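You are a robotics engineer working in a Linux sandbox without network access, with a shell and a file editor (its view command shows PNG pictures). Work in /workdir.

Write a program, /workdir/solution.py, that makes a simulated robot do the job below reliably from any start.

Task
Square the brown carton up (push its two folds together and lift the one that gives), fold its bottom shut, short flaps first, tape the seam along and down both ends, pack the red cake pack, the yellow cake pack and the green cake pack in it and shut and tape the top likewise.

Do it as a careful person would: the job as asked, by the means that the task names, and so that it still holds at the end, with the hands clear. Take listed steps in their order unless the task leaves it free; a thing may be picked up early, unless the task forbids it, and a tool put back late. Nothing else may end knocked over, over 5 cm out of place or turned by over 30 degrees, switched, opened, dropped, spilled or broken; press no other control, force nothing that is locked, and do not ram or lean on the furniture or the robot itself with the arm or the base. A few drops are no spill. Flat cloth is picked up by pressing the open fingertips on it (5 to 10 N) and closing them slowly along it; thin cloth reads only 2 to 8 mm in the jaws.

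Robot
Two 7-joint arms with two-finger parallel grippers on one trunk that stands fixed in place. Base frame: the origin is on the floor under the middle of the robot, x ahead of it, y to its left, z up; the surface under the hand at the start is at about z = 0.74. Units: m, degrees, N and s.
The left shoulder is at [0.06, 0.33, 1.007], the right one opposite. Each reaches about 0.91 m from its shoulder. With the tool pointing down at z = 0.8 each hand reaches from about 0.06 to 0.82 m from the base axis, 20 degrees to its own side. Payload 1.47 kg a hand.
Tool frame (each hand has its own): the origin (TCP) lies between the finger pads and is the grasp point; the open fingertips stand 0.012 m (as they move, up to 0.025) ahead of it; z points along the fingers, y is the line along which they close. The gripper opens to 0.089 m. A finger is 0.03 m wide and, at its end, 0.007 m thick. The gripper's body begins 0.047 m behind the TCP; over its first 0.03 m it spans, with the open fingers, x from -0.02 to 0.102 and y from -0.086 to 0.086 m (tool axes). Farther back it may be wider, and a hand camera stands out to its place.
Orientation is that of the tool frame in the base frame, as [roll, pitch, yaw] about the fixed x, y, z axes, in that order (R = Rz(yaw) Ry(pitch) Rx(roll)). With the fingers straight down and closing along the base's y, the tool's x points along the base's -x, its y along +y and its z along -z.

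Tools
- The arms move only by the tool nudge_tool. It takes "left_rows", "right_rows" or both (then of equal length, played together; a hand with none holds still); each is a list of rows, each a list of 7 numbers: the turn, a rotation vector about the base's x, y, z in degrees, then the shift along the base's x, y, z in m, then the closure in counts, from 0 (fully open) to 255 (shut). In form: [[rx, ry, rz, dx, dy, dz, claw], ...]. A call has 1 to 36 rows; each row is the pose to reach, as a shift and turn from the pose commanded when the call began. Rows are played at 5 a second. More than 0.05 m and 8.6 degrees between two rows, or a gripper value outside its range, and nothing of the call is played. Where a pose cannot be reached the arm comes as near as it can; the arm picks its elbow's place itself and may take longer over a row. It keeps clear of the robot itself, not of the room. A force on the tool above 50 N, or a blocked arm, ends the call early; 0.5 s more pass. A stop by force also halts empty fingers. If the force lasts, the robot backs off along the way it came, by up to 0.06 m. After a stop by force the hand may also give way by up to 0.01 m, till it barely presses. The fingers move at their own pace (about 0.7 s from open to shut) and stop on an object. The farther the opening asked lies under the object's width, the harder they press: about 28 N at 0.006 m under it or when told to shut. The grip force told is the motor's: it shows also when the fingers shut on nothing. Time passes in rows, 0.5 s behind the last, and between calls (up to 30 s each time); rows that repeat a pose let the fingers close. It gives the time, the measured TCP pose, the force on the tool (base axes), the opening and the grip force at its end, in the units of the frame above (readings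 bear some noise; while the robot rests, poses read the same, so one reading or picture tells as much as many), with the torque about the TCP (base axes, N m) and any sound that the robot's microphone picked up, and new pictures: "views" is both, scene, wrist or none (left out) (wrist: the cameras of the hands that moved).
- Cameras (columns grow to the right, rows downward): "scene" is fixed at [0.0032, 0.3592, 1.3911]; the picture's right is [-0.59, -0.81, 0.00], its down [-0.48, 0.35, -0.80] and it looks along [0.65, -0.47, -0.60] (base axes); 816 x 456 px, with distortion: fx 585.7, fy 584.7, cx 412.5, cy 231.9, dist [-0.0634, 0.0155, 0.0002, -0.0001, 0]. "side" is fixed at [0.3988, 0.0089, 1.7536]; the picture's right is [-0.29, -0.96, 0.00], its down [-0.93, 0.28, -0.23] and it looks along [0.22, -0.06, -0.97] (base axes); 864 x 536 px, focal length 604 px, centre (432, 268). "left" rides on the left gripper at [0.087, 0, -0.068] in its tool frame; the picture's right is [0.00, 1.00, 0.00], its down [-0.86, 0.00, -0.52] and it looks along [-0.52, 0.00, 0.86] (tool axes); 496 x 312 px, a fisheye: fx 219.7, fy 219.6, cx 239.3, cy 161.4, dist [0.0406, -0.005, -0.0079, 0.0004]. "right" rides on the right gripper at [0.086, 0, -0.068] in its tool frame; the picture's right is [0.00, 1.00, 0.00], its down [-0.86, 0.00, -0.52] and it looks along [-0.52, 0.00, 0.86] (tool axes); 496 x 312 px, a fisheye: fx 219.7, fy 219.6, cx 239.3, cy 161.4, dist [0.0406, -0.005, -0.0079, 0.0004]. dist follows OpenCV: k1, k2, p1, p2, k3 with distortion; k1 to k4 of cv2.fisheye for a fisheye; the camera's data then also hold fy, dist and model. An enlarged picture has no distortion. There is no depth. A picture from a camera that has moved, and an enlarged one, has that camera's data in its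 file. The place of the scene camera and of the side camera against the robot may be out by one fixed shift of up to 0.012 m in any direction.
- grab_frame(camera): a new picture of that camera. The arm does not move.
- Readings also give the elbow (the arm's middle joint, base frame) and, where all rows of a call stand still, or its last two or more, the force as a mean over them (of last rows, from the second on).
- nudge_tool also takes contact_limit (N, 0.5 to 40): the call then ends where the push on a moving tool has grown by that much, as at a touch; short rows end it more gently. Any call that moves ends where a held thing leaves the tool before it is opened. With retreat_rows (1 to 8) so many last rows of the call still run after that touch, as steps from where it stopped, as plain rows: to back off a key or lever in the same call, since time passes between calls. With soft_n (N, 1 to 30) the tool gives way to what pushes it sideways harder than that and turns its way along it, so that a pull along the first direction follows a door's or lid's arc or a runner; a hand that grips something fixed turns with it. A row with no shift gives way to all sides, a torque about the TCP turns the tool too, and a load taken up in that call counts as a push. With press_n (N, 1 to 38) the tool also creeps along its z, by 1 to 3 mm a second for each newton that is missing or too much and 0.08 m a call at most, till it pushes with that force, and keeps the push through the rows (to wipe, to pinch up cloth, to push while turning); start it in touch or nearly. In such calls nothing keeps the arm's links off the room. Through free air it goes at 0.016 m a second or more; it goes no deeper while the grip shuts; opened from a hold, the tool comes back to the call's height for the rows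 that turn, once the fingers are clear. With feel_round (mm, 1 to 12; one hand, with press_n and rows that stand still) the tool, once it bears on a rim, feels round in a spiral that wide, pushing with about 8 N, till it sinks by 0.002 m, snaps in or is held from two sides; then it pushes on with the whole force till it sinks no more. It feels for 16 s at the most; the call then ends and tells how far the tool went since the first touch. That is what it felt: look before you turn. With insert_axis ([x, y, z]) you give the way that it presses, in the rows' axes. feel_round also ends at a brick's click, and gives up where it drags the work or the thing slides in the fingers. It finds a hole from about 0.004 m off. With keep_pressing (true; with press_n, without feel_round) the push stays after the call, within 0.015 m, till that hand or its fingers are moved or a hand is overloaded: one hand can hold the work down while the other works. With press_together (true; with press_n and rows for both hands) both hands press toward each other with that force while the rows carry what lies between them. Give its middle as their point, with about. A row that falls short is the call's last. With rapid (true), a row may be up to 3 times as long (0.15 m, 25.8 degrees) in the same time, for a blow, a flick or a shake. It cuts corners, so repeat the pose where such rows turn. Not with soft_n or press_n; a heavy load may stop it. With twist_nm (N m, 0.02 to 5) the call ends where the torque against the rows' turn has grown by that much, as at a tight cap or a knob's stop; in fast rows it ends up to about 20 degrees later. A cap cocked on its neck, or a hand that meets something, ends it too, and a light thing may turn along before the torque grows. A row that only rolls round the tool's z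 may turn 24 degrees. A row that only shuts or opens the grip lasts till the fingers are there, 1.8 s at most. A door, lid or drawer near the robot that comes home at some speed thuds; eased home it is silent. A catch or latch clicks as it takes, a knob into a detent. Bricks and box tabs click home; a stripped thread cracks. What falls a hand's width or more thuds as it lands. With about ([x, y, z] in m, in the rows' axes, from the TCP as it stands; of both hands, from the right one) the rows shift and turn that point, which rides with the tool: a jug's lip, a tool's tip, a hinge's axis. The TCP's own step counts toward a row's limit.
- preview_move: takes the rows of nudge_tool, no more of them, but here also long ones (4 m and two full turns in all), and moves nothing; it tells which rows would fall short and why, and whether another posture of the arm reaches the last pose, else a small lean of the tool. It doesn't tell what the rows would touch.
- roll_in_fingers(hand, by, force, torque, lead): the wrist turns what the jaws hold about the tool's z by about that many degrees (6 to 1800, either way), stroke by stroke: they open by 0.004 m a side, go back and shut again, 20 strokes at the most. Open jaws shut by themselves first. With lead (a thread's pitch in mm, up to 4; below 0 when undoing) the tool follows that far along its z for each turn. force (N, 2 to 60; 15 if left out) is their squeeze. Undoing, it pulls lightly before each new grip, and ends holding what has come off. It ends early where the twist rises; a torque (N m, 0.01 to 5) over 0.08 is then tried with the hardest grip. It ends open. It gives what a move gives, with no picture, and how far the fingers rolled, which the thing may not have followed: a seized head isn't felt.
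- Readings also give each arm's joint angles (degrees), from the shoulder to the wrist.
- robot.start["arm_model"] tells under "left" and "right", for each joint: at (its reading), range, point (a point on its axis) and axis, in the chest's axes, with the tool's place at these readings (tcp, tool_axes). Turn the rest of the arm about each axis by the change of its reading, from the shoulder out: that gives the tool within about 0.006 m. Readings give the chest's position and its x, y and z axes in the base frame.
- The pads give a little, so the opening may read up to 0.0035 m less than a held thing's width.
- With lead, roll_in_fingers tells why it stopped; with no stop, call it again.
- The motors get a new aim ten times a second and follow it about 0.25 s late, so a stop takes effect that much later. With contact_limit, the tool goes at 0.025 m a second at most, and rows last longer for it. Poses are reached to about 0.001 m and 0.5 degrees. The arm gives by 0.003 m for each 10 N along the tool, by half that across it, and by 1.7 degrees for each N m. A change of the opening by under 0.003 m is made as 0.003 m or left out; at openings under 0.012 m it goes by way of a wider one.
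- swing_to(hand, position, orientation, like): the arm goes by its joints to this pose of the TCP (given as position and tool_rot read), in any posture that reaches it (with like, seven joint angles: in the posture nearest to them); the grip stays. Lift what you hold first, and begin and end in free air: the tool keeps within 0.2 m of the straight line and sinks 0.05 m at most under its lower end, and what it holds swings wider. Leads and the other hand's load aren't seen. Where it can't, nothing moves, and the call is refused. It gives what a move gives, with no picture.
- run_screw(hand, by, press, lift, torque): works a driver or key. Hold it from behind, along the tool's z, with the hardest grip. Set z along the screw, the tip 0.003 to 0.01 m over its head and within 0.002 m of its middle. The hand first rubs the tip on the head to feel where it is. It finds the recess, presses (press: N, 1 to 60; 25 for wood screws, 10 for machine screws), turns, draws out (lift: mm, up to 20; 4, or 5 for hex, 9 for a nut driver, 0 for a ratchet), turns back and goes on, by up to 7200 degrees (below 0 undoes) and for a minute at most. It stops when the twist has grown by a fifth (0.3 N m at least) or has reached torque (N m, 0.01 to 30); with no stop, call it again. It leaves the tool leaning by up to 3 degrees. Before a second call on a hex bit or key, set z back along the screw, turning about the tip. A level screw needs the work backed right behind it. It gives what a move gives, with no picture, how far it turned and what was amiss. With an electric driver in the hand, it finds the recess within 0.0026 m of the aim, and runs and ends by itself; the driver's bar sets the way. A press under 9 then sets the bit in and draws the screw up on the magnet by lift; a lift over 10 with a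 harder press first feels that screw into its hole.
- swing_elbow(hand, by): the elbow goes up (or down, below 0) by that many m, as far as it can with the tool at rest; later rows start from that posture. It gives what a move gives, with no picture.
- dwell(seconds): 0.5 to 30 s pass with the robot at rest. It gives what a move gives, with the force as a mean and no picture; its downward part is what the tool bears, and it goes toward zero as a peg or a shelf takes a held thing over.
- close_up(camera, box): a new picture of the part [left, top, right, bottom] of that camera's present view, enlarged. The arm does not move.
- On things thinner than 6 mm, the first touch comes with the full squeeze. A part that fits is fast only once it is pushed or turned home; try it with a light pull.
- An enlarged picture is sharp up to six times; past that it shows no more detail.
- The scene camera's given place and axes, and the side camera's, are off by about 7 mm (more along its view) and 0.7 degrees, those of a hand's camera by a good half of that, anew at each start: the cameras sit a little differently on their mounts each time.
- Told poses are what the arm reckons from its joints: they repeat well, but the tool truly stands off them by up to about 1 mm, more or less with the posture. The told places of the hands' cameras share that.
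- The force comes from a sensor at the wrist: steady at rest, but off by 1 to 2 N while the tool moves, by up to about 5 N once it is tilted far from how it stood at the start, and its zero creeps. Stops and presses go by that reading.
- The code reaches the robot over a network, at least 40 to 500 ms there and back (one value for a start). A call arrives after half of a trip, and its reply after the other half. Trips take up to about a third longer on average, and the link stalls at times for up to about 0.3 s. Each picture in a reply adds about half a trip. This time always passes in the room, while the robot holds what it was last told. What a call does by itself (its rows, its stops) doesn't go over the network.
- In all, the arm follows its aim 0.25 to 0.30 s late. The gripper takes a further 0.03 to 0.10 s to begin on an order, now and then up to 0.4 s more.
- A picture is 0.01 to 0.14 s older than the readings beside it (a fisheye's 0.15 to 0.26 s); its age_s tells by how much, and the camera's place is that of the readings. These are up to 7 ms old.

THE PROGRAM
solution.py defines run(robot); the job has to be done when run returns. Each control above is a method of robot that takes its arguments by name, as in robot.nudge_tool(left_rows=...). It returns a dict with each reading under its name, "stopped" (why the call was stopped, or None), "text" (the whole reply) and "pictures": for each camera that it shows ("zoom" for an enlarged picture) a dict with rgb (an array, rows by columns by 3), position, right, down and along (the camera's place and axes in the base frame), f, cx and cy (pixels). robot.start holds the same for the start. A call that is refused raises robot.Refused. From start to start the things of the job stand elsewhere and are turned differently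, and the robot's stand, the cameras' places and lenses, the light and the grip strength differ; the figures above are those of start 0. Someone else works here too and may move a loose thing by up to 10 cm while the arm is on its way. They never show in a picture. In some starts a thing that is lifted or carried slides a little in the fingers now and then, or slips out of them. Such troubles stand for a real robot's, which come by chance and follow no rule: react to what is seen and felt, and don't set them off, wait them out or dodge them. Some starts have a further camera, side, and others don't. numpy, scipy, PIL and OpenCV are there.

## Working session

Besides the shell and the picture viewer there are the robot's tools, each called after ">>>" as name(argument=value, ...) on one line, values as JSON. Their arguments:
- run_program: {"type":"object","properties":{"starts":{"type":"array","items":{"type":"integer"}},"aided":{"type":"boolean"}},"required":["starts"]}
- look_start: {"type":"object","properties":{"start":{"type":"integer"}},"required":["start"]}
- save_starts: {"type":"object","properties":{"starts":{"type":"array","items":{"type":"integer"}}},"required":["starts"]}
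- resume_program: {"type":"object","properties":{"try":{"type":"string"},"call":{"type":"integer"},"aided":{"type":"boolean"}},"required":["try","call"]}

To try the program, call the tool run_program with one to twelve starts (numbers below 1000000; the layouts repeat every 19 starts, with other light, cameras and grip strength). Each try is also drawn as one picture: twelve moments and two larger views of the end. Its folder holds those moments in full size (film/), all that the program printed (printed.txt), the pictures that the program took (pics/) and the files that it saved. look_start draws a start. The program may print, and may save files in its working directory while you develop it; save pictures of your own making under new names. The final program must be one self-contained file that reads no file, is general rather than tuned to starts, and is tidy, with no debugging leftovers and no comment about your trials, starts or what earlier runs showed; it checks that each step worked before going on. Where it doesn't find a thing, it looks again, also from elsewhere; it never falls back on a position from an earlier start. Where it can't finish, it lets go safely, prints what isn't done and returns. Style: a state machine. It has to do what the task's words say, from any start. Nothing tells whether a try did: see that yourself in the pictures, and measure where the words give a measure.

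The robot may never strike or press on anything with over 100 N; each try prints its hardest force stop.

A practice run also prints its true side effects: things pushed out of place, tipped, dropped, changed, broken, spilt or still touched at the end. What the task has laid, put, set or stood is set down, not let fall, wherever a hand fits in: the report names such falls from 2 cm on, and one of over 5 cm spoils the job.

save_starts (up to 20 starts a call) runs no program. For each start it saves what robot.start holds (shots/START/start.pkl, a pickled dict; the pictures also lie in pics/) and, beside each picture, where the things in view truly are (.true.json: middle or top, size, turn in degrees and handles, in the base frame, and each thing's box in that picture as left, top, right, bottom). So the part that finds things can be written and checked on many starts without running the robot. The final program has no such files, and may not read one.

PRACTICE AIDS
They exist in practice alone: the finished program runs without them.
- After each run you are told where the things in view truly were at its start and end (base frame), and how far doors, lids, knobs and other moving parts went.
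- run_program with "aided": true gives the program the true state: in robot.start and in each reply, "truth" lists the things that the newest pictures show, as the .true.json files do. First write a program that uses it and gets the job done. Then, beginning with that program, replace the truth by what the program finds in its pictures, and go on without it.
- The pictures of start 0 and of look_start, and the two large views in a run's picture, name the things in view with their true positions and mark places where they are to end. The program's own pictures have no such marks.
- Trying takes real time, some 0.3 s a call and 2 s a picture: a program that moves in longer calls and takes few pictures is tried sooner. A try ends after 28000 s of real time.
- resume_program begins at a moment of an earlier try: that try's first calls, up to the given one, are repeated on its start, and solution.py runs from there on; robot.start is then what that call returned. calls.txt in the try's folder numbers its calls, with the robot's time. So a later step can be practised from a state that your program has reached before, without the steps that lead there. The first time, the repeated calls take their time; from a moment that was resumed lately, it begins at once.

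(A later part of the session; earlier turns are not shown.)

```bash
cd /workdir && cat dev/f_hands.py
```

```text
def shifted(pose, shift):
    return pose._replace(p=pose.p + shift)


def tips_on(point, normal, R, claw):
    """The pose that sets the fingertips, centred over the point, against a plane through it."""
    reach = 0.015 * abs(normal @ R[:, 0]) + (opening(claw) / 2 + 0.007) * abs(normal @ R[:, 1])
    return Pose(point + normal * reach - R[:, 2] * fingertip(claw), R, claw)


def edge_at(point, R, side, claw):
    """The pose that has the fingertips' edge at the point: the edge on the camera's side (1) or on the other (-1)."""
    return Pose(point - R @ [side * 0.015, 0, fingertip(claw)], R, claw)


def clearance(balls, avoid, near, beside):
    """The least gap for each set of an arm's balls. The fingers may come closer to things, and touch the near ones."""
    gap = distance(balls[..., :3], avoid) - balls[..., 3]
    gap[:, :FINGERS] += 0.02
    rest = balls[:, FINGERS:]
    gap[:, FINGERS:] = np.minimum(gap[:, FINGERS:], distance(rest[..., :3], near) - rest[..., 3] + 0.012)
    return np.minimum(gap, ball_gap(balls, beside)).min(1)


def comfort(margin):
    return np.interp(margin, [-0.2, 0, 0.3, 1, 1.5], [-4, -1, 0.3, 1, 1.1])


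class Hands:
    """Both arms: what they were last told, what they report, and how they get about."""

    def __init__(self, robot):
        self.robot, self.reading, self.heard = robot, robot.start, ''
        self.arms = {h: Arm(robot.start, h) for h in HANDS}
        self.aim = {h: self.pose(h, claw_for(self.width(h))) for h in HANDS}
        self.load = {h: () for h in HANDS}
        self.chance, self.effort, self.table = np.random.default_rng(0), 1, None

    def call(self, name, **arguments):
        reply = getattr(self.robot, name)(**arguments)
        if 'left_position' in reply:
            self.reading = reply
        self.heard += str(reply.get('heard') or '')
        return reply

    def pose(self, hand, claw=None):
        return Pose(np.array(self.reading[hand + '_position']),
                    Rotation.from_euler('xyz', self.reading[hand + '_tool_rot'], degrees=True).as_matrix(),
                    self.aim[hand].claw if claw is None else claw)

    def joints(self, hand):
        return np.array(self.reading[hand + '_joint angles'])

    def force(self, hand):
        return np.array(self.reading[hand + '_force'])

    def width(self, hand):
        return self.reading[hand + '_width']

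    def squeezes(self, hand):
        return self.reading[hand + '_finger_force'] > 3 and self.width(hand) > 0.004

    def balls_at(self, hand, postures):
        return self.arms[hand].balls(postures, self.aim[hand].claw, self.load[hand])

    def balls(self, hand):
        return self.balls_at(hand, self.joints(hand))[0]

    @contextlib.contextmanager
    def laden(self, hand, load):
        """For a while, reckon with this load in the hand."""
        real, self.load[hand] = self.load[hand], load
        try:
            yield
        finally:
            self.load[hand] = real

    def wait(self, seconds):
        self.call('dwell', seconds=seconds)

    def rows(self, speed, ways):
        """For each hand, the small steps that lead through its poses; and for each step, which pose it makes for."""
        rows, goals = {h: [self.aim[h]] for h in ways}, []
        for k in range(max(map(len, ways.values()))):
            legs = {h: (rows[h][-1], way[min(k, len(way) - 1)]) for h, way in ways.items()}
            turns = {h: Rotation.from_matrix(b.R @ a.R.T) for h, (a, b) in legs.items()}
            count = int(np.ceil(max(max(1, 5 * np.linalg.norm(b.p - a.p) / speed, np.degrees(turns[h].magnitude()) / 7)
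                                    for h, (a, b) in legs.items()) - 1e-6))
            goals += [k] * count
            for h, (a, b) in legs.items():
                rows[h] += [Pose(a.p + f * (b.p - a.p),
                                 Rotation.from_rotvec(f * turns[h].as_rotvec()).as_matrix() @ a.R,
                                 round(a.claw + f * (b.claw - a.claw))) for f in np.arange(1, count + 1) / count]
        return {h: way[1:] for h, way in rows.items()}, goals

    def move(self, speed, touch=None, **ways):
        """Lead the hands through their lists of poses, together. With touch, tell whether a push that hard ended it."""
        rows, goals = self.rows(speed, ways)
        for first in range(0, len(goals), 36):
            reply = self.call('nudge_tool', **({'contact_limit': touch} if touch else {}), **{
                h + '_rows': [[*Rotation.from_matrix(R @ self.aim[h].R.T).as_rotvec(degrees=True).tolist(),
                               *(p - self.aim[h].p).tolist(), int(claw)] for p, R, claw in way[first:first + 36]]
                for h, way in rows.items()})
            stop, short = reply['stopped'], ''.join(reply[key] for key in reply if 'out of reach' in key)
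            played = max(int((re.findall(r'row (\d+)', stop or short) or [36])[0]), 1)
            last = min(first + played, len(goals)) - 1
            self.aim.update({h: way[last] for h, way in rows.items()})
            if stop or short:
                self.aim = {h: self.pose(h) if h in rows or 'force' in str(stop) else self.aim[h] for h in HANDS}
                if stop and touch and 'as was asked' in stop:
                    return True
                require(not stop or 'left the tool' in stop and not any(len(self.load[h]) for h in rows), stop)
                rest = {h: way[min(goals[last], len(way) - 1):] for h, way in ways.items()}
                if not stop:
                    require(all(np.linalg.norm(way[0].p - self.aim[h].p) < 0.05 for h, way in rest.items()),
                            'a hand could not reach its place')
                    rest = {h: way[1:] for h, way in rest.items() if way[1:]}
                return bool(rest) and self.move(speed, touch, **rest)
        return False

    def shift(self, hand, shift, speed=0.1, touch=None):
        return self.move(speed, touch, **{hand: [shifted(self.aim[hand], shift)]})

    def grip(self, hand, claw):
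        self.move(0.1, **{hand: [self.aim[hand]._replace(claw=claw)] * 2})

    def push(self, hand, direction, zero):
        """How hard the hand pushes that way, beyond the force read when it was free."""
        return (zero - self.force(hand)) @ direction

    def press(self, hand, direction, force, zero, give=0.0007, widest=1.0):
        """Step forth or back along the direction till the hand pushes that hard, and tell how far it went.

        give is how far the hand yields to one newton. It goes no farther once its jaws are pried wider than widest."""
        gone = 0
        for _ in range(10):
            missing = force - self.push(hand, direction, zero)
            if -0.3 * force < missing < (0.1 if self.width(hand) < widest else 0.4) * force:
                break
            step = np.clip(missing * give, -4 * give, 0.002 + 0.3 * give * force)
            gone += step
            require(abs(gone) <= 0.013 + 1.5 * give * force, f'the {hand} hand did not meet what it was to press on')
            self.shift(hand, step * direction, 0.03)
        return gone

    def plans(self, hand, options, make, avoid, near=None, beside=None, like=None, seeds=24):
        """For each option, make gives a list of poses: these as ways for the arm, those that it can follow best first.

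        The arm keeps off the boxes in avoid. For each pose, near holds boxes that only the fingers may touch, and
        beside the other arm's balls. A posture like the given one, or else like the present one, is preferred."""
        arm, options = self.arms[hand], list(options)
        ways = [make(*option) for option in options]
        starts = np.array([self.joints(hand) if like is None else like, *arm.seeds[:seeds * self.effort]])
        owner, q = np.repeat(np.arange(len(ways)), len(starts)), np.tile(starts, (len(ways), 1))
        postures, margins = np.zeros((len(q), 0, 7)), np.full((len(q), 4), 1.5)
        for k, poses in enumerate(zip(*ways)):
            p, R, _ = (np.array(values)[owner] for values in zip(*poses))
            q, error = arm.solve(p, R, q, 8 if k else 25)
            balls = arm.balls(q, poses[0].claw, self.load[hand])
            margins[:, 1:] = np.minimum(margins[:, 1:], np.column_stack([*arm.ease(q, balls), 1.5 - error / 0.001]))
            able = margins.min(1) > -0.2
            margins[able, 0] = np.minimum(margins[able, 0], clearance(balls[able], avoid, near[k] if near else (),
                                                                      beside[k] if beside else ()) / 0.03)
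            keep = margins.min(1) > -0.2
            if not keep.any():
                return []
            postures = np.concatenate([postures, q[:, None]], 1)
            owner, q, postures, margins = owner[keep], q[keep], postures[keep], margins[keep]
        joints = arm.forward(postures[:, 0])[2]
        scores = (comfort(margins).sum(1) + 4 * np.minimum(joints[:, 3, 2], 1.24) - 0.4 * (postures[:, 0, 5] < 0)
                  - (0.003 if like is None else 0.01) * np.abs(postures[:, 0] - starts[0]).max(1))
        kinds = np.column_stack([owner, np.rint(joints[:, 5] / 0.08)])
        ranked = np.argsort(-scores)
        best = ranked[np.sort(np.unique(kinds[ranked], axis=0, return_index=True)[1])][:150]
        balls = np.stack([arm.balls(postures[best, k], pose.claw, self.load[hand])
                          for k, pose in enumerate(ways[0])], 1)
        return [Way(ways[owner[i]], postures[i], b, options[owner[i]], margins[i], scores[i])
                for i, b in zip(best, balls)]

    def plan(self, hand, *arguments, **named):
        ways = self.plans(hand, *arguments, **named)
        require(ways, f'the {hand} arm has no clear way for the next move', NoWay)
        return ways[0]

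    @staticmethod
    def pair(lefts, rights):
        """Of these ways for the two arms, the two that go best together."""
        def swept(way):
            return np.vstack(way.balls[[0, len(way.balls) // 2, -1]])

        require(lefts and rights, 'an arm has no clear way for the next move', NoWay)
        balls, scores = np.array([swept(way) for way in rights]), np.array([way.score for way in rights])
        best, chosen = -np.inf, None
        for left in lefts:
            if left.score + scores[0] + comfort(np.inf) > best:
                margins = ball_gap(balls, swept(left)).min(1) / 0.03
                totals = np.where(margins > -0.2, left.score + scores + comfort(margins), -np.inf)
                if totals.max() > best:
                    best, chosen = totals.max(), {'left': left, 'right': rights[totals.argmax()]}
        require(chosen, 'the arms have no clear way beside each other', NoWay)
        return chosen

    def swing(self, hand, goal, stride=45):
        """Go to a posture by the joints, in strides so short that the robot takes no way of its own."""
        begin = self.joints(hand)
        for q in np.linspace(begin, goal, int(np.abs(goal - begin).max() / stride) + 2)[1:]:
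            (p,), (R,), _, _ = self.arms[hand].forward(q)
            try:
                reply = self.call('swing_to', hand=hand, position=p.tolist(), like=q.tolist(),
                                  orientation=Rotation.from_matrix(R).as_euler('xyz', degrees=True).tolist())
            except self.robot.Refused:
                require(stride > 12, f'the {hand} arm cannot swing there', NoWay)
                self.swing(hand, q, stride / 2)
                continue
            self.aim[hand] = self.pose(hand) if reply['stopped'] else Pose(p, R, self.aim[hand].claw)
            require(not reply['stopped'], reply['stopped'])

    def gaps(self, hand, balls, avoid):
        """For each set of an arm's balls, how far it is from the boxes, the other arm and the robot's trunk."""
        gap = np.minimum(distance(balls[..., :3], avoid) - balls[..., 3], ball_gap(balls, self.balls(OTHER[hand])))
        gap = np.minimum(gap, np.minimum(balls[..., 0] + 0.02, 1.6 - balls[..., 2])).min(1)
        return np.minimum(gap, self.arms[hand].off_trunk(balls) + 0.015)

    def airy(self, hand, postures, avoid, ends, wanted):
        """Which postures keep the arm as far from all things as wanted, or else as far as at these ends of its way."""
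        gaps = self.gaps(hand, self.balls_at(hand, np.vstack([*ends, postures])), avoid)
        return gaps[len(ends):] > min([wanted, *(gaps[:len(ends)] - 0.003)])

    def toll(self, hand, a, b, avoid, steps=16, wary=False):
        """For each pair of postures: the length of the swing between them, and a heavy charge for nearing things.

        If wary, also a charge for having the load high up or near to the table's edge."""
        arm, load = self.arms[hand], self.load[hand]
        a, b = np.broadcast_arrays(a, b)
        q, length = np.linspace(a, b, steps).reshape(-1, 7), np.abs(a - b).max(-1).ravel()
        balls = self.balls_at(hand, q)
        gap = self.gaps(hand, balls, avoid).reshape(steps, -1)
        wanted = np.minimum(np.linspace(gap[0], gap[-1], steps) - 0.005, 0.03 if len(load) else 0.05)
        charge = 100 * shortfall(gap, wanted).max(0) + 1000 * shortfall(gap, np.minimum(wanted, 0.005)).max(0)
        charge += 0.3 * shortfall(gap[[0, -1]], 0.03 if len(load) else 0.05).sum(0) * shortfall(30, length)
        if len(load):
            charge += 2 * shortfall(0.5, arm.forward(q)[1][:, 2, 2]).reshape(steps, -1).max(0)
        if wary:
            centre = balls[:, -LINKS - len(load):-LINKS, :3].mean(1)
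            risk = 30 * (centre[:, 2] - TABLE) ** 2 + 20 * shortfall(inside(centre, self.table), 0.16)
            charge += risk.reshape(steps, -1).mean(0) * (length + 10) / 150
        return (charge + length / 300 + 0.15 * (length > 0.5)).reshape(a.shape[:-1])

    def handiest(self, hand, ways, posture, avoid, end=0):
        """Of the best of these ways, the one that has the wariest route for the load between one end and a posture."""
        def cost(way):
            route = self.lowered(hand, np.array([way.postures[end], posture]), avoid)
            return self.toll(hand, route[:-1], route[1:], avoid, wary=True).sum() - way.score

        require(ways, f'the {hand} arm has no clear way for the next move', NoWay)
        distinct = []
        for way in ways:
            new = all(np.abs(way.postures[0] - other.postures[0]).max() > 50 for other in distinct)
            if new and way.score > ways[0].score - 1:
                distinct.append(way)
        return min(distinct[:5], key=cost)

    def route(self, hand, first, last, avoid):
        """Postures that lead through free air: straight by the joints, or lifted, or by a posture between."""
        arm = self.arms[hand]
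        inward = unit([-0.3, 0.5 * np.sign(arm.shoulder[1]), 0])
        lifts = np.array([0.06 * Z, 0.13 * Z, 0.06 * (Z + inward), 0.13 * (Z + inward), 0.22 * (Z + inward)])

        def lifted(q):
            p, R, _, _ = arm.forward(q)
            places = p + np.vstack([lifts, -0.08 * R[:, :, 2], -0.15 * R[:, :, 2]])
            found, error = arm.solve(places, R, np.tile(q, (len(places), 1)))
            return np.vstack([q, found[(error < 0.001) & self.airy(hand, found, avoid, [q], 0.04)]])

        def cost(a, b):
            return self.toll(hand, a, b, avoid)

        outs, ins = lifted(first), lifted(last)
        leave, arrive = cost(first, outs), cost(last, ins)
        totals = leave[:, None] + cost(outs[:, None], ins) + arrive
        i, j = np.unravel_index(totals.argmin(), totals.shape)
        total, vias = totals.min(), [outs[i], ins[j]]
        for spread, good in ((25, 0.9), (40, 2), (60, 4)):
            if total > np.abs(first - last).max() / 300 + good:
                middles = np.clip(self.chance.normal((first + last) / 2, spread, (150, 7)), arm.low + 5, arm.high - 5)
                middles = np.vstack([outs[0], middles[self.airy(hand, middles, avoid, [], 0.045)]])
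                middles = middles[np.argsort(-np.minimum(*arm.ease(middles, self.balls_at(hand, middles))))[:40]]
                ahead, behind = leave + cost(outs, middles[:, None]), arrive + cost(ins, middles[:, None])
                k = (ahead.min(1) + behind.min(1)).argmin()
                if ahead[k].min() + behind[k].min() < total:
                    total = ahead[k].min() + behind[k].min()
                    vias = [outs[ahead[k].argmin()], middles[k], ins[behind[k].argmin()]]
        return np.array([first, *vias, last])

    def low_postures(self, hand, first, last, avoid, count=900):
        """Postures about the way between two others that have the load just clear of what is under it."""
        arm, load, chance = self.arms[hand], self.load[hand], self.chance
        p, R, _, _ = arm.forward(np.array([first, last]))
        own, centre, share = np.vstack([hand_balls(255), load]), load[:, :3].mean(0), chance.uniform(0, 1, (count, 1))
        spin = Rotation.from_matrix(R[1] @ R[0].T).as_rotvec()
        spins = np.array([spin, spin - 2 * np.pi * unit(spin + 1e-9) * (spin @ spin > 5)])[np.arange(count) % 2]
        turns = np.clip(chance.normal(share, 0.2), 0, 1) * spins + chance.normal(0, 0.12, (count, 3))
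        axes, (begin, end) = Rotation.from_rotvec(turns).as_matrix() @ R[0], p + R @ centre
        places = chance.normal(begin + share * (end - begin), 0.06) - axes @ centre
        places[:, 2] = TABLE + 0.04 - (axes[:, 2] @ own[:, :3].T - own[:, 3]).min(1)
        for _ in range(12):
            gap = distance(places[:, None] + own[:, :3] @ axes.transpose(0, 2, 1), avoid) - own[:, 3]
            places[:, 2] += 0.02 * (gap.min(1) < 0.036)
        q, error = arm.solve(places, axes, chance.normal(first + share * (last - first), 25), 20)
        easy = np.minimum(*arm.ease(q, arm.balls(q, 255))) > 0.1
        return q[(error < 0.01) & easy & self.airy(hand, q, avoid, [], 0.033)][:300]

    def lowered(self, hand, route, avoid):
        """The wariest route for a loaded arm through a web of low postures and those of this route."""
        route = np.vstack([*(np.linspace(a, b, 4)[:3] for a, b in zip(route, route[1:])), route[-1]])
        route = route[self.airy(hand, route, avoid, route[[0, -1]], 0.02)]
        nodes = np.vstack([route, self.low_postures(hand, route[0], route[-1], avoid)])
        for neighbours, steps in ((10, 6), (30, 16)):
            apart, end = np.abs(nodes[:, None] - nodes).max(-1), len(route) - 1
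            linked = apart.argsort().argsort() <= neighbours
            linked[[0, end]] |= apart[[0, end]] < 70
            linked[range(end), range(1, end + 1)] = True
            i, j = np.nonzero(np.triu(linked | linked.T, 1))
            tolls = np.zeros(apart.shape)
            tolls[i, j] = self.toll(hand, nodes[i], nodes[j], avoid, steps, True) + 1e-6
            onward, chain = dijkstra(tolls, False, end, True)[1], [0]
            while chain[-1] != end:
                chain.append(onward[chain[-1]])
            route = nodes = nodes[chain]
        return route

    def travel(self, hand, way, avoid):
        """Go through free air to the beginning of a way. The jaws close before they set out, and open only there."""
        first, last, claw = self.joints(hand), way.postures[0], way.poses[0].claw
        if np.abs(first - last).max() > 1:
            if claw > self.aim[hand].claw:
                self.grip(hand, claw)
            route = self.route(hand, first, last, avoid)
            if len(self.load[hand]):
                route = self.lowered(hand, route, avoid)
            require(self.toll(hand, route[:-1], route[1:], avoid).sum() < 10,
                    f'the {hand} arm has no clear way to the next place', NoWay)
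            for begin, goal in zip(route, route[1:]):
                if np.abs(goal - begin).max() > 0.5:
                    self.swing(hand, goal)
        if claw != self.aim[hand].claw or np.linalg.norm(way.poses[0].p - self.aim[hand].p) > 0.001:
            self.move(0.1, **{hand: way.poses[:1] * 2})
```

```bash
cd /workdir && cat dev/x_drop.py && cat trials.sh lg3.sh && ./trials.sh 070 | cut -c1-220
```

```text
# ---- practice only: let the gun go at random points of its ways, and see whether the program gets it back
def EXTRA(job, spy):
    H = job.hands; rng = np.random.default_rng(int(abs(sum(spy.start['left_position'])) * 1e4) + globals().get('SALT', 0))
    whole, travel0, armed, stop = job.run, H.travel, [False], [None]
    def travel(hand, way, avoid):
        if armed[0] and hand == 'right' and len(H.load[hand]):
            span, armed[0] = armed[0], False
            route = H.lowered(hand, H.route(hand, H.joints(hand), way.postures[0], avoid), avoid)
            L = np.r_[0, np.abs(np.diff(route, axis=0)).max(1).cumsum()]; f = rng.uniform(*span); s = f * L[-1]
            for q in route[1:][L[1:] < s]: H.swing(hand, q)
            H.swing(hand, np.array([np.interp(s, L, route[:, j]) for j in range(7)]))
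            print('DROP at', round(f, 2), H.aim[hand].p)
            with H.laden(hand, ()):
                H.grip(hand, 60); H.wait(1.5); H.grip(hand, 255)
            raise Trouble('let go')
        return travel0(hand, way, avoid)
    H.travel = travel
    def guard(name):
        f = getattr(job, name)
        def g():
            if stop[0] == name: stop[0] = None; raise Halt
            return f()
        setattr(job, name, g)
    for name in ('take_gun', 'tape', 'return_gun', 'take_stock'): guard(name)
    def until(state, end):
        stop[0] = end; H.effort = 1
        try: whole(state)
        except Halt: return
        print('TRIAL FAILED', spy.t); raise Halt
    def trial(k, state, span):
        t0 = spy.t; print('TRIAL', k, 'begins'); armed[0] = span
        until(state, 'take_stock'); print('TRIAL', k, 'ok', round(spy.t - t0)); armed[0] = False
    def run(state='survey'):
        until(state, 'take_gun')
        trial(1, 'take_gun', (0.82, 1)); until('take_stock', 'take_gun')
        until('take_gun', 'return_gun'); trial(2, 'return_gun', (0.4, 0.7))
        for k, span in ((3, (0.85, 1)), (4, (0.7, 0.9)), (5, (0.8, 1)), (6, (0.3, 0.5)), (7, (0.2, 0.35))):
            job.look(job.carton, any_shape=True)
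            if job.astray():
                until('straighten', 'take_stock'); job.look(job.carton, any_shape=True)
            until('take_gun', 'tape')
            if k < 6: trial(k, 'tape', span); continue
            try:
                job.feel(); way = job.taping_ways(job.held)[1]
                aside = lambda x, y, f: [Pose(np.array([x, y, TABLE + 0.28]), frame(-Z, heading(f)), 0)]
                H.travel('left', H.plan('left', itertools.product((0.35, 0.45), (0.45, 0.55), range(0, 360, 45)), aside, job.room(), beside=[np.vstack(way.balls)]), job.room())
                job.approach(right=way._replace(poses=way.poses[-1:], postures=way.postures[-1:], balls=way.balls[-1:]))
            except Trouble as e:
                print('harness:', e); until('recover', 'take_stock'); continue
            trial(k, 'return_gun', span)
    job.run = run
#!/bin/bash
for d in runs/$1_start*; do echo "#### ${d#*start}"; grep -E "^(TRIAL|DROP|[a-z_]+:|letting|Not done|BUG|Trace|== (fetch|topple|slide|find_gun))" $d/log.txt | sed -E 's/== find_gun.*//; s/== (fetch|topple|slide)_gun call ([0-9]*).*/\1\2/; s/^Not done.*/GAVEUP/; s/DROP at ([0-9.]*).*/@\1/; s/TRIAL [0-9] ok/ok/; s/the tape gun //; s/; the commanded.*//' | grep -v "let go$\|^$" | cut -c1-90 | tr '\n' '|' | sed 's/|TRIAL \([0-9]\) begins/\n T\1/g'; echo; done
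#!/bin/bash
sed -E 's/   true (\[[0-9, ]*\]).*(bb=[0-9]*).*(blue.*)/ true \1 \2 \3/; s/   true (\[[0-9, ]*\]).*(blue.*)/ true \1 \2/' runs/$1*/log.txt | grep -v "   true\|  fit\|swing right\|swing left\|w0.0888" | sed -E 's/ +/ /g' | cut -c1-150
#### 249
square: the folds are not felt between the hands|square: the folds are not felt between the hands|square: the folds are not felt between the hands|square: the fold does not give
 T1|@0.92|topple381|fetch402|fetch_gun: is not where it was|fetch418|fetch_gun: is not where it was|slide434|slide_gun: is not where it was|fetch450|fetch_gun: does not lie down|ok 406
 T2|@0.43|fetch641|ok 123
 T3|@0.86|topple724|topple_gun: the roll is not between the jaws|topple755|fetch778|slide778|slide_gun: the right hand did not meet what it was to press on|fetch802|ok 278
 T4|@0.85|topple893|fetch914|ok 161
 T5|@0.98|fetch1013|ok 152
 T6|@0.49|ok 49
 T7|@0.21|fetch1189|slide1189|slide_gun: has moved|fetch1212|ok 233|
#### 250
TRIAL 1 begins|@0.98|fetch271|slide271|fetch298|ok 251
 T2|@0.64|fetch437|ok 144
 T3|@0.91|topple529|fetch550|ok 184
 T4|@0.83|ok 57
 T5|@0.83|topple718|topple_gun: the roll is not between the jaws|topple745|topple_gun: is not where it was|topple761|fetch783|ok 301
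 T6|@0.34|fetch874|slide874|fetch899|ok 181
 T7|@0.2|fetch1002|ok 170|
#### 251
TRIAL 1 begins|@0.99|fetch242|slide242|slide_gun: does not slide|fetch271|ok 222
 T2|@0.64|topple417|fetch441|slide441|fetch463|ok 232
 T3|@0.98|fetch552|slide552|ok 92
 T4|@0.83|topple658|topple_gun: has moved|topple673|topple_gun: has moved|topple688|topple_gun: has moved|topple703|topple_gun: has moved|topple718|topple_gun: has moved|topple733|topple_gun: has moved|GAVEUP|TRIAL FAILE
#### 252
TRIAL 1 begins|@0.86|topple257|fetch279|find_gun: is not to be seen|find_gun: is not to be seen|find_gun: is not to be seen|find_gun: is not to be seen|find_gun: is not to be seen|find_gun: is not to be seen|GAVEUP|TRIAL
#### 253
TRIAL 1 begins|@0.86|topple270|fetch295|fetch_gun: does not lie down|recover: does not lie down|recover: does not lie down|ok 317
 T2|@0.43|topple476|topple_gun: is not where it was|topple496|fetch536|fetch_gun: the fingers do not go down round the tape gun|fetch558|slide558|fetch588|fetch_gun: the right arm has no clear way for the next move|recov
#### 254
TRIAL 1 begins|@0.96|fetch245|ok 207
 T2|@0.42|fetch397|slide397|fetch424|ok 193|Traceback (most recent call last):|
#### 256
TRIAL 1 begins|@0.85|topple236|find_gun: is not to be seen|fetch300|fetch_gun: stopped (right hand): the held thing left the tool|fetch325|slide325|slide_gun: does not slide|fetch352|slide352|slide_gun: does not slide|fe
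 T2|@0.47|fetch517|fetch_gun: the fingers do not go down round the tape gun|fetch543|fetch_gun: the fingers do not go down round the tape gun|slide569|slide_gun: does not slide|fetch602|ok 309
 T3|tape: stopped (right hand): the held thing left the tool|fetch709|ok 110
 T4|@0.88|topple796|fetch819|ok 184
 T5|@0.91|fetch930|slide930|slide_gun: does not slide|fetch957|ok 176
 T6|@0.43|fetch1080|slide1080|fetch1109|fetch_gun: does not lie down|recover: does not lie down|recover: does not lie down|recover: does not lie down|recover: does not lie down|ok 379
 T7|@0.27|find_gun: is not to be seen|find_gun: is not to be seen|find_gun: is not to be seen|find_gun: is not to be seen|find_gun: is not to be seen|find_gun: is not to be seen|GAVEUP|TRIAL FAILED 3352.6|
#### 258
TRIAL 1 begins|@0.97|fetch265|slide265|fetch293|ok 239
 T2|@0.6|fetch430|slide430|fetch455|ok 173
 T3|@0.86|ok 54
 T4|@0.72|ok 51
 T5|@0.89|fetch651|ok 140
 T6|@0.42|topple772|fetch798|ok 196
 T7|@0.34|fetch895|ok 137|
#### 260
make_room: the left hand did not meet what it was to press on
 T1|@0.9|fetch269|ok 185
 T2|@0.66|fetch434|fetch_gun: does not lie down|ok 174
 T3|@0.99|fetch539|slide539|fetch565|ok 179
 T4|@0.89|topple651|fetch673|ok 185
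 T5|@0.85|ok 52
 T6|@0.39|topple833|fetch856|ok 183
 T7|@0.25|fetch989|fetch_gun: the fingers do not go down round the tape gun|fetch1022|slide1022|slide_gun: is not where it was|slide1046|slide_gun: can neither be taken nor slid|fetch1070|slide1070|slide_gun: is not wher
#### 263
TRIAL 1 begins|@0.85|topple261|fetch284|fetch_gun: does not lie down|recover: does not lie down|recover: does not lie down|ok 325|tape: the right hand did not meet what it was to press on
 T2|@0.58|fetch572|ok 114
 T3|@0.95|topple662|topple_gun: is not where it was|topple679|topple_gun: is not where it was|slide696|topple721|fetch741|ok 280
 T4|@0.79|ok 58
 T5|@0.9|fetch911|fetch_gun: has moved|fetch927|ok 179
 T6|@0.49|topple1019|fetch1042|ok 180
 T7|@0.26|topple1127|topple_gun: the fingers do not go down round the tape gun|topple1145|fetch1166|ok 188|
#### 264
TRIAL 1 begins|@0.87|topple243|fetch267|ok 220|tape: stopped (right hand): the held thing left the tool|fetch378|tape: stopped (right hand): the held thing left the tool|fetch461|tape: stopped (right hand): the held thin
 T2|@0.65|fetch763|ok 123
 T3|@0.93|topple849|fetch871|ok 166
 T4|@0.88|topple981|fetch1004|ok 168
 T5|@0.91|fetch1113|ok 113
 T6|@0.31|fetch1224|slide1224|slide_gun: does not slide|fetch1250|slide1250|fetch1274|ok 209|harness: stopped (right hand): the held thing left the tool|fetch1371|
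#### 265
TRIAL 1 begins|@0.96|fetch275|fetch_gun: does not lie down|recover: has left the jaws|fetch310|fetch_gun: does not lie down|ok 276
 T2|@0.5|topple494|fetch520|fetch_gun: does not lie down|recover: does not lie down|recover: has left the jaws|fetch569|fetch_gun: stopped in row 33 (right hand): the held thing left the tool|fetch607|ok 341
 T3|@0.87|topple691|fetch715|ok 171
 T4|@0.71|topple800|topple_gun: the roll is not between the jaws|topple827|fetch850|fetch_gun: does not lie down|ok 245
 T5|@0.85|topple969|fetch991|ok 178
 T6|@0.34|find_gun: is not to be seen|find_gun: is not to be seen|find_gun: is not to be seen|find_gun: is not to be seen|find_gun: is not to be seen|find_gun: is not to be seen|GAVEUP|TRIAL FAILED 2697.6|
```

```bash
cd /workdir && grep -n "class Held" -A95 dev/f_eyes.py && cat dev/f_dbg.py
```

```text
446:class Held(Thing):
447-    """A thing in a hand's jaws. They come down its z to a point of it and close across its y; or they are rolled from
448-    there about its x. They are pitched toward that x, with the camera on that side (1) or on the other (-1).
449-
450-    Its numbers: how far they have slid along and across it since, and pivoted, and how far it seems to lie aside."""
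451-    least_seen, least_quality = 8, 0.42
452-
453-    def __init__(self, thing, hand, point, pitch, side=1, roll=0, hangs=False):
454-        self.thing, self.hand, self.point, self.pitch, self.side = thing, hand, np.array(point), pitch, side
455-        self.rolled, self.hangs, self.tool = turn(X, roll), hangs, None
456-        self.width = self.squeezed = 2 * thing.parts()[0][1][1, 4]
457-        super().__init__(0, 0, 0, 0)
458-        self.marks = thing.marks
459-
460-    def parts(self):
461-        return self.thing.parts()
462-
463-    def grip(self):
464-        """The tool's axes and place in the thing's frame."""
465-        along, up, pivot, _ = self.numbers
466-        axes = self.rolled @ turn(Y, -self.pitch - pivot) @ frame(-Z, self.side * X)
467-        return axes, self.point + self.rolled @ [along, 0, up] - 0.013 * self.hangs * axes[:, 2]
468-
469-    def pose(self):
470-        R, p = self.grip()
471-        return self.tool.R @ R.T, self.tool.p + self.tool.R @ (self.numbers[3] * Y - R.T @ p)
472-
473-    def hand_for(self, axes, origin, claw=255, lift=0.0):
474-        """The pose of the hand that gives the thing this pose, or one that much higher."""
475-        R, p = self.grip()
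476-        return Pose(origin + axes @ p + lift * Z, axes @ R, claw)
477-
478-    def balls(self):
479-        (R, p), balls = self.grip(), self.thing.balls()
480-        return np.column_stack([(balls[:, :3] - p) @ R, balls[:, 3] + 0.02 * self.hangs])
481-
482-    def pivoted(self, angle):
483-        other = copy.copy(self)
484-        other.numbers = self.numbers + [0, 0, angle, 0]
485-        return other
486-
487-    def roll_shown(self, view):
488-        """How much of the gun's roll shows in its colours; its blue hub counts for half, as the handle is blue too."""
489-        rim = corners(self.boxes()[self.kinds == 'tape'])
490-        points = rim.mean(0) + np.array([0.3, 0.6, 0.85])[:, None, None] * (rim - rim.mean(0))
491-        return view.read(np.maximum(view.kinds['tape'], view.kinds['blue'] / 2), points).mean()
492-
493-    def as_shown(self, view):
494-        """This hold as the view shows it, if it does. A slide across the jaws looks much like a pivot, and so it
495-        counts only where it shows plainly."""
496-        if self.hangs:
497-            fit = max((self.pivoted(angle) for angle in range(-45, 46, 3)), key=lambda fit: fit.roll_shown(view))
498-            return fit if fit.roll_shown(view) > 0.3 else self
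499-        firm, slid = self.pivoted(0), self.pivoted(0)
500-        for fit, across in ((firm, 0.0015), (slid, 0.006)):
501-            fit.spread = np.array([0.006, across, self.thing.swivel, 0.0015])
502-            adjust([fit], [view], [], (16, 10, 5, 3, 3))
503-        fit = slid if slid.quality > firm.quality + 0.15 or not firm.found() else firm
504-        return fit if fit.found() else self
505-
506-    def raised(self, axes, origin, dip):
507-        """The pose of a gun that the jaws have raised from this one till it dips by that angle. It rolls on its roll
508-        while its nose is in the air, and then turns about its nose."""
509-        jaws = axes @ self.rolled[:, 1]
510-        turned = turn(jaws * np.sign(jaws @ np.cross(Z, axes[:, 0])), dip + np.degrees(np.arcsin(axes[2, 0]))) @ axes
511-        before, after = (max(0, R[2] @ (Gun.NOSE - Gun.ROLL)) for R in (axes, turned))
512-        return turned, origin + (axes - turned) @ Gun.NOSE + (after - before) * Z
513-
514-    def arc(self, axes, origin, dips, claw):
515-        """Poses of the hand that raise or lower the gun about its nose. The hand does not turn: the gun pivots."""
516-        poses = [self.raised(axes, origin, dip) for dip in dips]
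517-        places = [at + R @ self.point for R, at in poses]
518-        return [shifted(self.hand_for(*poses[0], claw), place - places[0]) for place in places]
519-
520-
521-class Leaflet(Thing):
522-    """A leaning board; its origin is the middle of its lower edge."""
523-    period = 360
524-
525-    def parts(self):
526-        slope = turn(X, 63)
527-        return [('white', box(slope @ [0, 0.1485, -0.001], slope, [0.42, 0.297, 0.002])),
528-                ('', box([0, 0.165, 0.125], EYE, [0.40, 0.055, 0.25]))]
529-
530-    def pattern(self):
531-        return [('white', 0, (-0.2, 0.2, 0, 0.03), 1), ('white', 0, (-0.2, 0.2, -0.03, 0), -1),
532-                ('table', 0, (-0.2, 0.2, 0, 0.05), -0.5), ('white', 0, (-0.27, -0.22, 0, 0.03), -0.6),
533-                ('white', 0, (0.22, 0.27, 0, 0.03), -0.6)]
534-
535-
536-class Carton(Thing):
537-    """The carton, lying or standing. Its own x runs along its length, its own y toward its far or upper end.
538-
539-    Its numbers: x and y of its middle when square, yaw, the angle between its walls, and how far the left, right, near
540-    and far flaps of that end are folded in. The flaps of the other end are open or shut."""
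541-    name, tolerance, period = 'carton', 0.01, 360


# ======== practice shim
import sys, builtins, pickle, base64, zlib, time, traceback
np.set_printoptions(precision=3, suppress=True, linewidth=200)
_log = open('log.txt', 'w', buffering=1)
_dump = open('dump.pkl', 'wb')
def print(*a): builtins.print(*a, file=_log)
def plain(o):
    if isinstance(o, (Thing, Camera)): return ('@', type(o).__name__, {k: plain(v) for k, v in o.__dict__.items() if k not in ('marks', 'kinds')})
    if isinstance(o, Pose): return ('@', 'Pose', tuple(o))
    if type(o) is dict: return {k: plain(v) for k, v in o.items()}
    if type(o) is list: return [plain(v) for v in o]
    return o
def unplain(o):
    if type(o) is tuple and len(o) == 3 and isinstance(o[0], str) and o[0] == '@':
        if o[1] == 'Pose': return Pose(*o[2])
        c = globals()[o[1]]; x = c.__new__(c); d = unplain(o[2]); x.__dict__.update(d)
        if isinstance(x, Held) and 'side' not in d: x.side, x.rolled, x.hangs, x.width = 1, EYE, False, 2 * x.thing.parts()[0][1][1, 4]
        if isinstance(x, Held) and len(d['numbers']) == 3: d['numbers'] = np.array([*d['numbers'], 0])
        if isinstance(x, Gun):
            if len(d['numbers']) == 3: d['numbers'] = np.array([*d['numbers'], 0, 0, 0])
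            Gun.__init__(x, *d['numbers'][:3]); x.__dict__.update(d)
        elif isinstance(x, Thing): Thing.__init__(x, *d['numbers']); x.__dict__.update(d)
        if isinstance(x, Held): x.marks = x.thing.marks; x.heel = d.get('heel', 0)
        if isinstance(x, Pack): x.outline = np.outer(x.size[:2], (-0.5, 0.5))
        return x
    if type(o) is dict: return {k: unplain(v) for k, v in o.items()}
    if type(o) is list: return [unplain(v) for v in o]
    return o
def true_carton(T):
    T = {n.replace('brown carton ', ''): t for n, t in T.items() if 'carton' in n and 'leaf' not in n}
    ang = lambda n: np.radians(T[n]['now'])
    th = [ang(n) for n in ('left wall', 'right wall') if n in T] + [np.pi - ang(n) for n in ('back wall',) if n in T]
    if not th: return ''
    th = th[0]; d = .08 * np.array([np.cos(th), 0, np.sin(th)])
    M = {'brown carton': -d - .0015 * Z, 'back wall': d + .0015 * Z, 'left wall': -.1065 * X, 'right wall': .1065 * X}
    for w, c, n, hy in (('front', M['brown carton'], Z, .0457), ('back', M['back wall'], -Z, .0457), ('left', M['left wall'], np.cross(Y, d / .08), .0417), ('right', M['right wall'], -np.cross(Y, d / .08), .0417)):
        for e, s in (('bottom', -1), ('top', 1)):
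            k = f'{w} {e} flap'
            if k in T: M[k] = c + s * hy * Y + .0407 * (s * Y * np.cos(ang(k)) + n * np.sin(ang(k)))
    ks = [k for k in M if k in T]
    if len(ks) < 3: return ''
    A = np.array([M[k] for k in ks]); B = np.array([T[k]['centre'] for k in ks])
    R = Rotation.align_vectors(B - B.mean(0), A - A.mean(0))[0].as_matrix(); C = B.mean(0) - R @ A.mean(0)
    O = C - R @ (d * X)
    return 'C%s O%s yaw %.1f up %s tilt %.1f th %.1f ' % (C, O[:2], bearing(R[:, 0]), R[2].round(0), np.degrees(np.arccos(min(1, np.abs(R[2]).max()))), np.degrees(th)) + ' '.join(''.join(x[0] for x in n.split()[:2]) + '=%.0f' % T[n]['now'] for n in sorted(T) if 'flap' in n and abs(T[n]['now']) > .5)
class Spy:
    def __init__(s, robot, n): s.r, s.n, s.start, s.Refused, s.truth, s.t = robot, n, dict(robot.start), robot.Refused, {}, 0
    def __getattr__(s, name):
        def call(**k):
            try: r = getattr(s.r, name)(**k)
            except s.Refused as e:
                print(f'      refused {name} {k.get("hand")}: {str(e)[:150]}'); raise
            s.n += 1; s.t = r.get('time_s', s.t)
            s.truth.update({t['name']: t for t in r.get('truth') or []})
            extra = ' '.join(f'{a}={str(v)[:160]}' for a, v in r.items() if v and (a in ('stopped', 'heard') or 'reach' in a))
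            if name == 'nudge_tool' or extra:
                print(f'      [{s.n}] {name[:5]} t={s.t:.0f}', *(f"{h[0].upper()}{np.array(r[h + '_position'])} F{np.round(r[h + '_force'], 1)} w{r[h + '_width']:.4f} g{r[h + '_finger_force']:.0f}" for h in HANDS if h + '_rows' in k or k.get('hand') == h), extra)
            if name == 'grab_frame': s.pic[k['camera']] = s.n
            return r
        return call
    pic = {}
class Halt(BaseException): pass
def tell(t): return f'{getattr(t, "colour", type(t).__name__)}{t.numbers.round(4) if len(t.numbers) < 4 else t.numbers[:2].round(4)}{"" if len(t.numbers) < 4 else t.numbers[2:].round(3 if isinstance(t, Gun) else 1)} q{t.quality:.2f}/{t.seen}'
def snapshot(job):
    return plain({k: v for k, v in job.__dict__.items() if k != 'hands' and not callable(v)}), plain({k: getattr(job.hands, k) for k in ('aim', 'load')})
def run(robot):
    snap = pickle.loads(zlib.decompress(base64.b64decode(SNAP))) if 'SNAP' in globals() else None
    spy = Spy(robot, snap['n'] if snap else 0)
    if snap: spy.start.update(snap['model'])
    model = {k: spy.start[k] for k in ('arm_model', 'chest axes', 'chest position')}
    job = Job(spy); stops = dict(globals().get('STOP', {}))
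    if snap:
        job.__dict__.update(unplain(snap['job'][0])); job.hands.__dict__.update(unplain(snap['job'][1]))
        job.hands.table = job.table
        same = {t.name: t for t in (job.carton, job.gun, *job.packs)}
        if job.held: job.held.thing = same[job.held.thing.name]
        if job.slipped: job.slipped = same[job.slipped.name]
    def put(**k): pickle.dump(k, _dump); _dump.flush()
    def state(name):
        f = getattr(job, name)
        def g():
            print(f'== {name} call {spy.n} t={spy.t:.0f} cpu={time.process_time():.0f}')
            put(kind='state', state=name, n=spy.n, model=model, job=snapshot(job), joints={h: job.hands.joints(h) for h in HANDS})
            if name in stops:
                stops[name] -= 1
                if stops[name] < 0: raise Halt
            try: return f()
            except (Trouble, robot.Refused): raise
            except Exception:
                print('BUG', traceback.format_exc()[-1500:]); raise
        setattr(job, name, g)
    for name in STATES: state(name)
    views, sight, plan, pair, feel = job.views, job.sight, job.hands.plan, job.hands.pair, job.feel
    def v(*h):
        spy.truth = {}; V = views(*h)
        put(kind='views', n={x: spy.pic[x] for x in h}, balls=np.vstack([job.hands.balls(x) for x in HANDS]), job=snapshot(job), truth=spy.truth, pictures={x: {k: a for k, a in w.picture.items() if k != 'rgb'} for x, w in zip(h, V)})
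        if spy.truth: print('   true', [spy.pic[x] for x in h], true_carton(spy.truth), *(f"{n.split()[0]}{t['centre']}{t['yaw']:.0f}" + (f"/{t['tilt']}" if t.get('tilt') else '') for n, t in spy.truth.items() if 'pack' in n or 'gun' in n))
        return V
    def u(V, thing, *a, **k):
        r = sight(V, thing, *a, **k)
        if thing is job.carton or r.found() or sys._getframe(1).f_code.co_name != 'notice': print('   fit', tell(r))
        return r
    def fl():
        feel(); print('   feel', job.held.numbers.round(4), f'q{job.held.quality:.2f}/{job.held.seen}')
    job.feel = fl
    shown = job.tape_shown
    def ts(V):
        r = shown(V); print('taped', r.astype(int)); return r
    job.tape_shown = ts
    fetch = job.fetch_gun
    def fg():
        print('   fallen', tell(job.gun)); return fetch()
    job.fetch_gun = fg
    if 'EXTRA' in globals(): EXTRA(job, spy)
    def show(h, w):
        if len(w.poses) > 1: print('    plan', h, w.option, w.margins.round(1), w.postures[0].round(0))
    def p(h, *a, **k):
        w = plan(h, *a, **k); show(h, w); return w
    def pr(*a):
        c = pair(*a)
        for h in c: show(h, c[h])
        return c
    swing = job.hands.swing
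    def sw(h, q, *a, **k):
        H = job.hands; q0 = H.joints(h); t0 = spy.t; B = H.arms[h].balls(np.linspace(q0, q, 30), H.aim[h].claw, H.load[h])
        gaps = (distance(B[..., :3], job.room()) - B[..., 3]).min(), ball_gap(B, H.balls(OTHER[h])).min()
        try: swing(h, q, *a, **k)
        finally:
            off = np.abs(H.joints(h) - q).max()
            if off > 3 or min(gaps) < .015 or 'SWINGS' in globals(): print(f'      [{spy.n}] swing {h} {q0.round(0)} -> {q.round(0)} {spy.t - t0:.1f}s gaps {gaps[0]:.3f} {gaps[1]:.3f}', f'GOT {H.joints(h).round(0)}' * int(off > 3))
    job.hands.swing = sw
    job.views, job.sight, job.hands.plan, job.hands.pair = v, u, p, pr
    try: job.run(*([snap['state']] if snap else []))
    except Halt: pass
    except Exception: print(traceback.format_exc()[-1500:])
    print(f'== end call {spy.n} t={spy.t:.0f} cpu={time.process_time():.0f}', *map(tell, [*job.loose(), job.leaflet]), *(c.numbers for c in job.cameras.values()), dict(job.count))
    put(kind='state', state='end', n=spy.n, model=model, job=snapshot(job))
STATES = 'survey make_room bring_carton square true_up turn_over fold_short fold_long take_gun tape return_gun check_tape spread_flaps check_packs push_pack pack recover take_stock straighten find_gun topple_gun fetch_gun slide_gun find_pack'.split()
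```

```bash
cd /workdir && awk '/TRIAL 7 begins/{f=1} f' runs/070_start260/log.txt | sed -E 's/ +/ /g' | grep -v "swing\|plan \| fit " | sed -E 's/(bb|bt|fb|ft|lb|lt|rb|rt)=[-0-9]* ?//g; s/(red|yellow|green)\[[^]]*\][-0-9\/.]*//g' | cut -c1-200 | head -70
```

```text
TRIAL 7 begins
== return_gun call 959 t=2150 cpu=699
DROP at 0.25 [ 0.652 -0.11 1.158]
 [964] nudge t=2167 R[ 0.652 -0.11 1.157] F[-0.8 -2. 0.7] w0.0684 g0 heard=thud, thud
 [966] nudge t=2171 R[ 0.652 -0.11 1.157] F[-0.6 -2.1 0.7] w0.0000 g20 
return_gun: let go
== recover call 966 t=2171 cpu=707
== find_gun call 966 t=2171 cpu=707
 [971] nudge t=2180 R[ 0.637 -0.23 1.074] F[-0.5 -1.9 0.4] w0.0884 g0 
 true [973]    blue[0.623, 0.0, 0.767]-19/176
 true [976]    blue[0.623, 0.0, 0.767]-19/176
 true [985]    blue[0.623, 0.0, 0.767]-19/176
 true [989]    blue[0.623, 0.0, 0.767]-19/176
 fallen Gun[0.626 0.001][-19.447 -3.576 179.005 -0.003] q0.52/158
== fetch_gun call 989 t=2210 cpu=729
 [990] nudge t=2226 R[ 0.605 -0.05 1.098] F[-0.5 -2. 0.4] w0.0718 g0 
 true [995]    blue[0.623, 0.0, 0.767]-19/176
 [996] nudge t=2236 R[0.505 0.063 0.819] F[-0.5 -1.7 0.5] w0.0718 g0 
 [997] nudge t=2238 R[0.505 0.063 0.801] F[-0.6 -2.4 1.5] w0.0718 g0 stopped=stopped in row 6 (right hand): the force on the tool changed by as much as was asked; the commanded pose now lies on the ro
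fetch_gun: the fingers do not go down round the tape gun
== recover call 997 t=2238 cpu=732
 [998] nudge t=2242 R[0.497 0.066 0.997] F[-0.6 -1.9 0.2] w0.0718 g0 
== find_gun call 998 t=2242 cpu=732
 [1004] nudge t=2252 R[ 0.571 -0.168 1.02 ] F[-0.6 -2. 0.3] w0.0884 g0 
 true [1006]    blue[0.623, 0.0, 0.767]-19/176
 true [1010]    blue[0.623, 0.0, 0.767]-19/176
 true [1018]    blue[0.623, 0.0, 0.767]-19/176
 true [1022]    blue[0.623, 0.0, 0.767]-19/176
 fallen Gun[0.621 0. ][-18.381 -2.264 167.88 0.004] q0.67/118
== fetch_gun call 1022 t=2280 cpu=752
== slide_gun call 1022 t=2280 cpu=753
 [1023] nudge t=2304 R[0.526 0.086 1.089] F[-0.9 -1.9 0.2] w0.0503 g0 
 true [1028]    blue[0.623, 0.0, 0.767]-19/176
slide_gun: the tape gun is not where it was
== recover call 1028 t=2310 cpu=762
 [1029] nudge t=2314 R[ 0.649 -0.019 1.002] F[-0.5 -1.9 0. ] w0.0503 g0 
== find_gun call 1029 t=2314 cpu=762
 [1032] nudge t=2321 R[ 0.57 -0.167 1.026] F[-0.4 -1.9 0.1] w0.0884 g0 
 true [1034]    blue[0.623, 0.0, 0.767]-19/176
 true [1038]    blue[0.623, 0.0, 0.767]-19/176
 true [1046]    blue[0.623, 0.0, 0.767]-19/176
== slide_gun call 1046 t=2338 cpu=774
slide_gun: the tape gun can neither be taken nor slid
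== recover call 1046 t=2338 cpu=780
== find_gun call 1046 t=2338 cpu=780
 true [1053]    blue[0.623, 0.0, 0.767]-19/176
 true [1057]    blue[0.623, 0.0, 0.767]-19/176
 true [1065]    blue[0.623, 0.0, 0.767]-19/176
 true [1070]    blue[0.623, 0.0, 0.767]-19/176
 fallen Gun[ 0.62 -0. ][-19.615 -2.396 164.344 0.007] q0.64/132
== fetch_gun call 1070 t=2393 cpu=801
== slide_gun call 1070 t=2393 cpu=803
 [1071] nudge t=2418 R[0.525 0.087 1.092] F[-0.8 -2. 0.1] w0.0503 g0 
 true [1076]    blue[0.623, 0.0, 0.767]-19/176
slide_gun: the tape gun is not where it was
== recover call 1076 t=2424 cpu=812
 [1077] nudge t=2429 R[ 0.647 -0.02 1.002] F[-0.7 -1.5 -0.1] w0.0503 g0 
== find_gun call 1077 t=2429 cpu=812
 [1080] nudge t=2433 R[ 0.569 -0.166 1.028] F[-0.5 -1.9 0. ] w0.0884 g0 
 true [1082]    blue[0.623, 0.0, 0.767]-19/176
 true [1085]    blue[0.623, 0.0, 0.767]-19/176
 true [1093]    blue[0.623, 0.0, 0.767]-19/176
 fallen Gun[0.629 0.003][-18.93 -7.128 187.253 0.003] q0.80/61
== fetch_gun call 1093 t=2449 cpu=824
 [1094] nudge t=2463 R[0.333 0.092 1.028] F[-0.6 -2.2 0.4] w0.0718 g0 
 true [1098]    blue[0.623, 0.0, 0.767]-19/176
 [1099] nudge t=2471 R[0.509 0.061 0.821] F[-0.5 -2. 0.2] w0.0718 g0 
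 [1100] nudge t=2473 R[0.509 0.061 0.794] F[-0.6 -2.2 1.1] w0.0718 g0 stopped=stopped in row 7 (right hand): the force on the tool changed by as much as was asked; the commanded pose now lies on the r
fetch_gun: the fingers do not go down round the tape gun
== recover call 1100 t=2473 cpu=827
```

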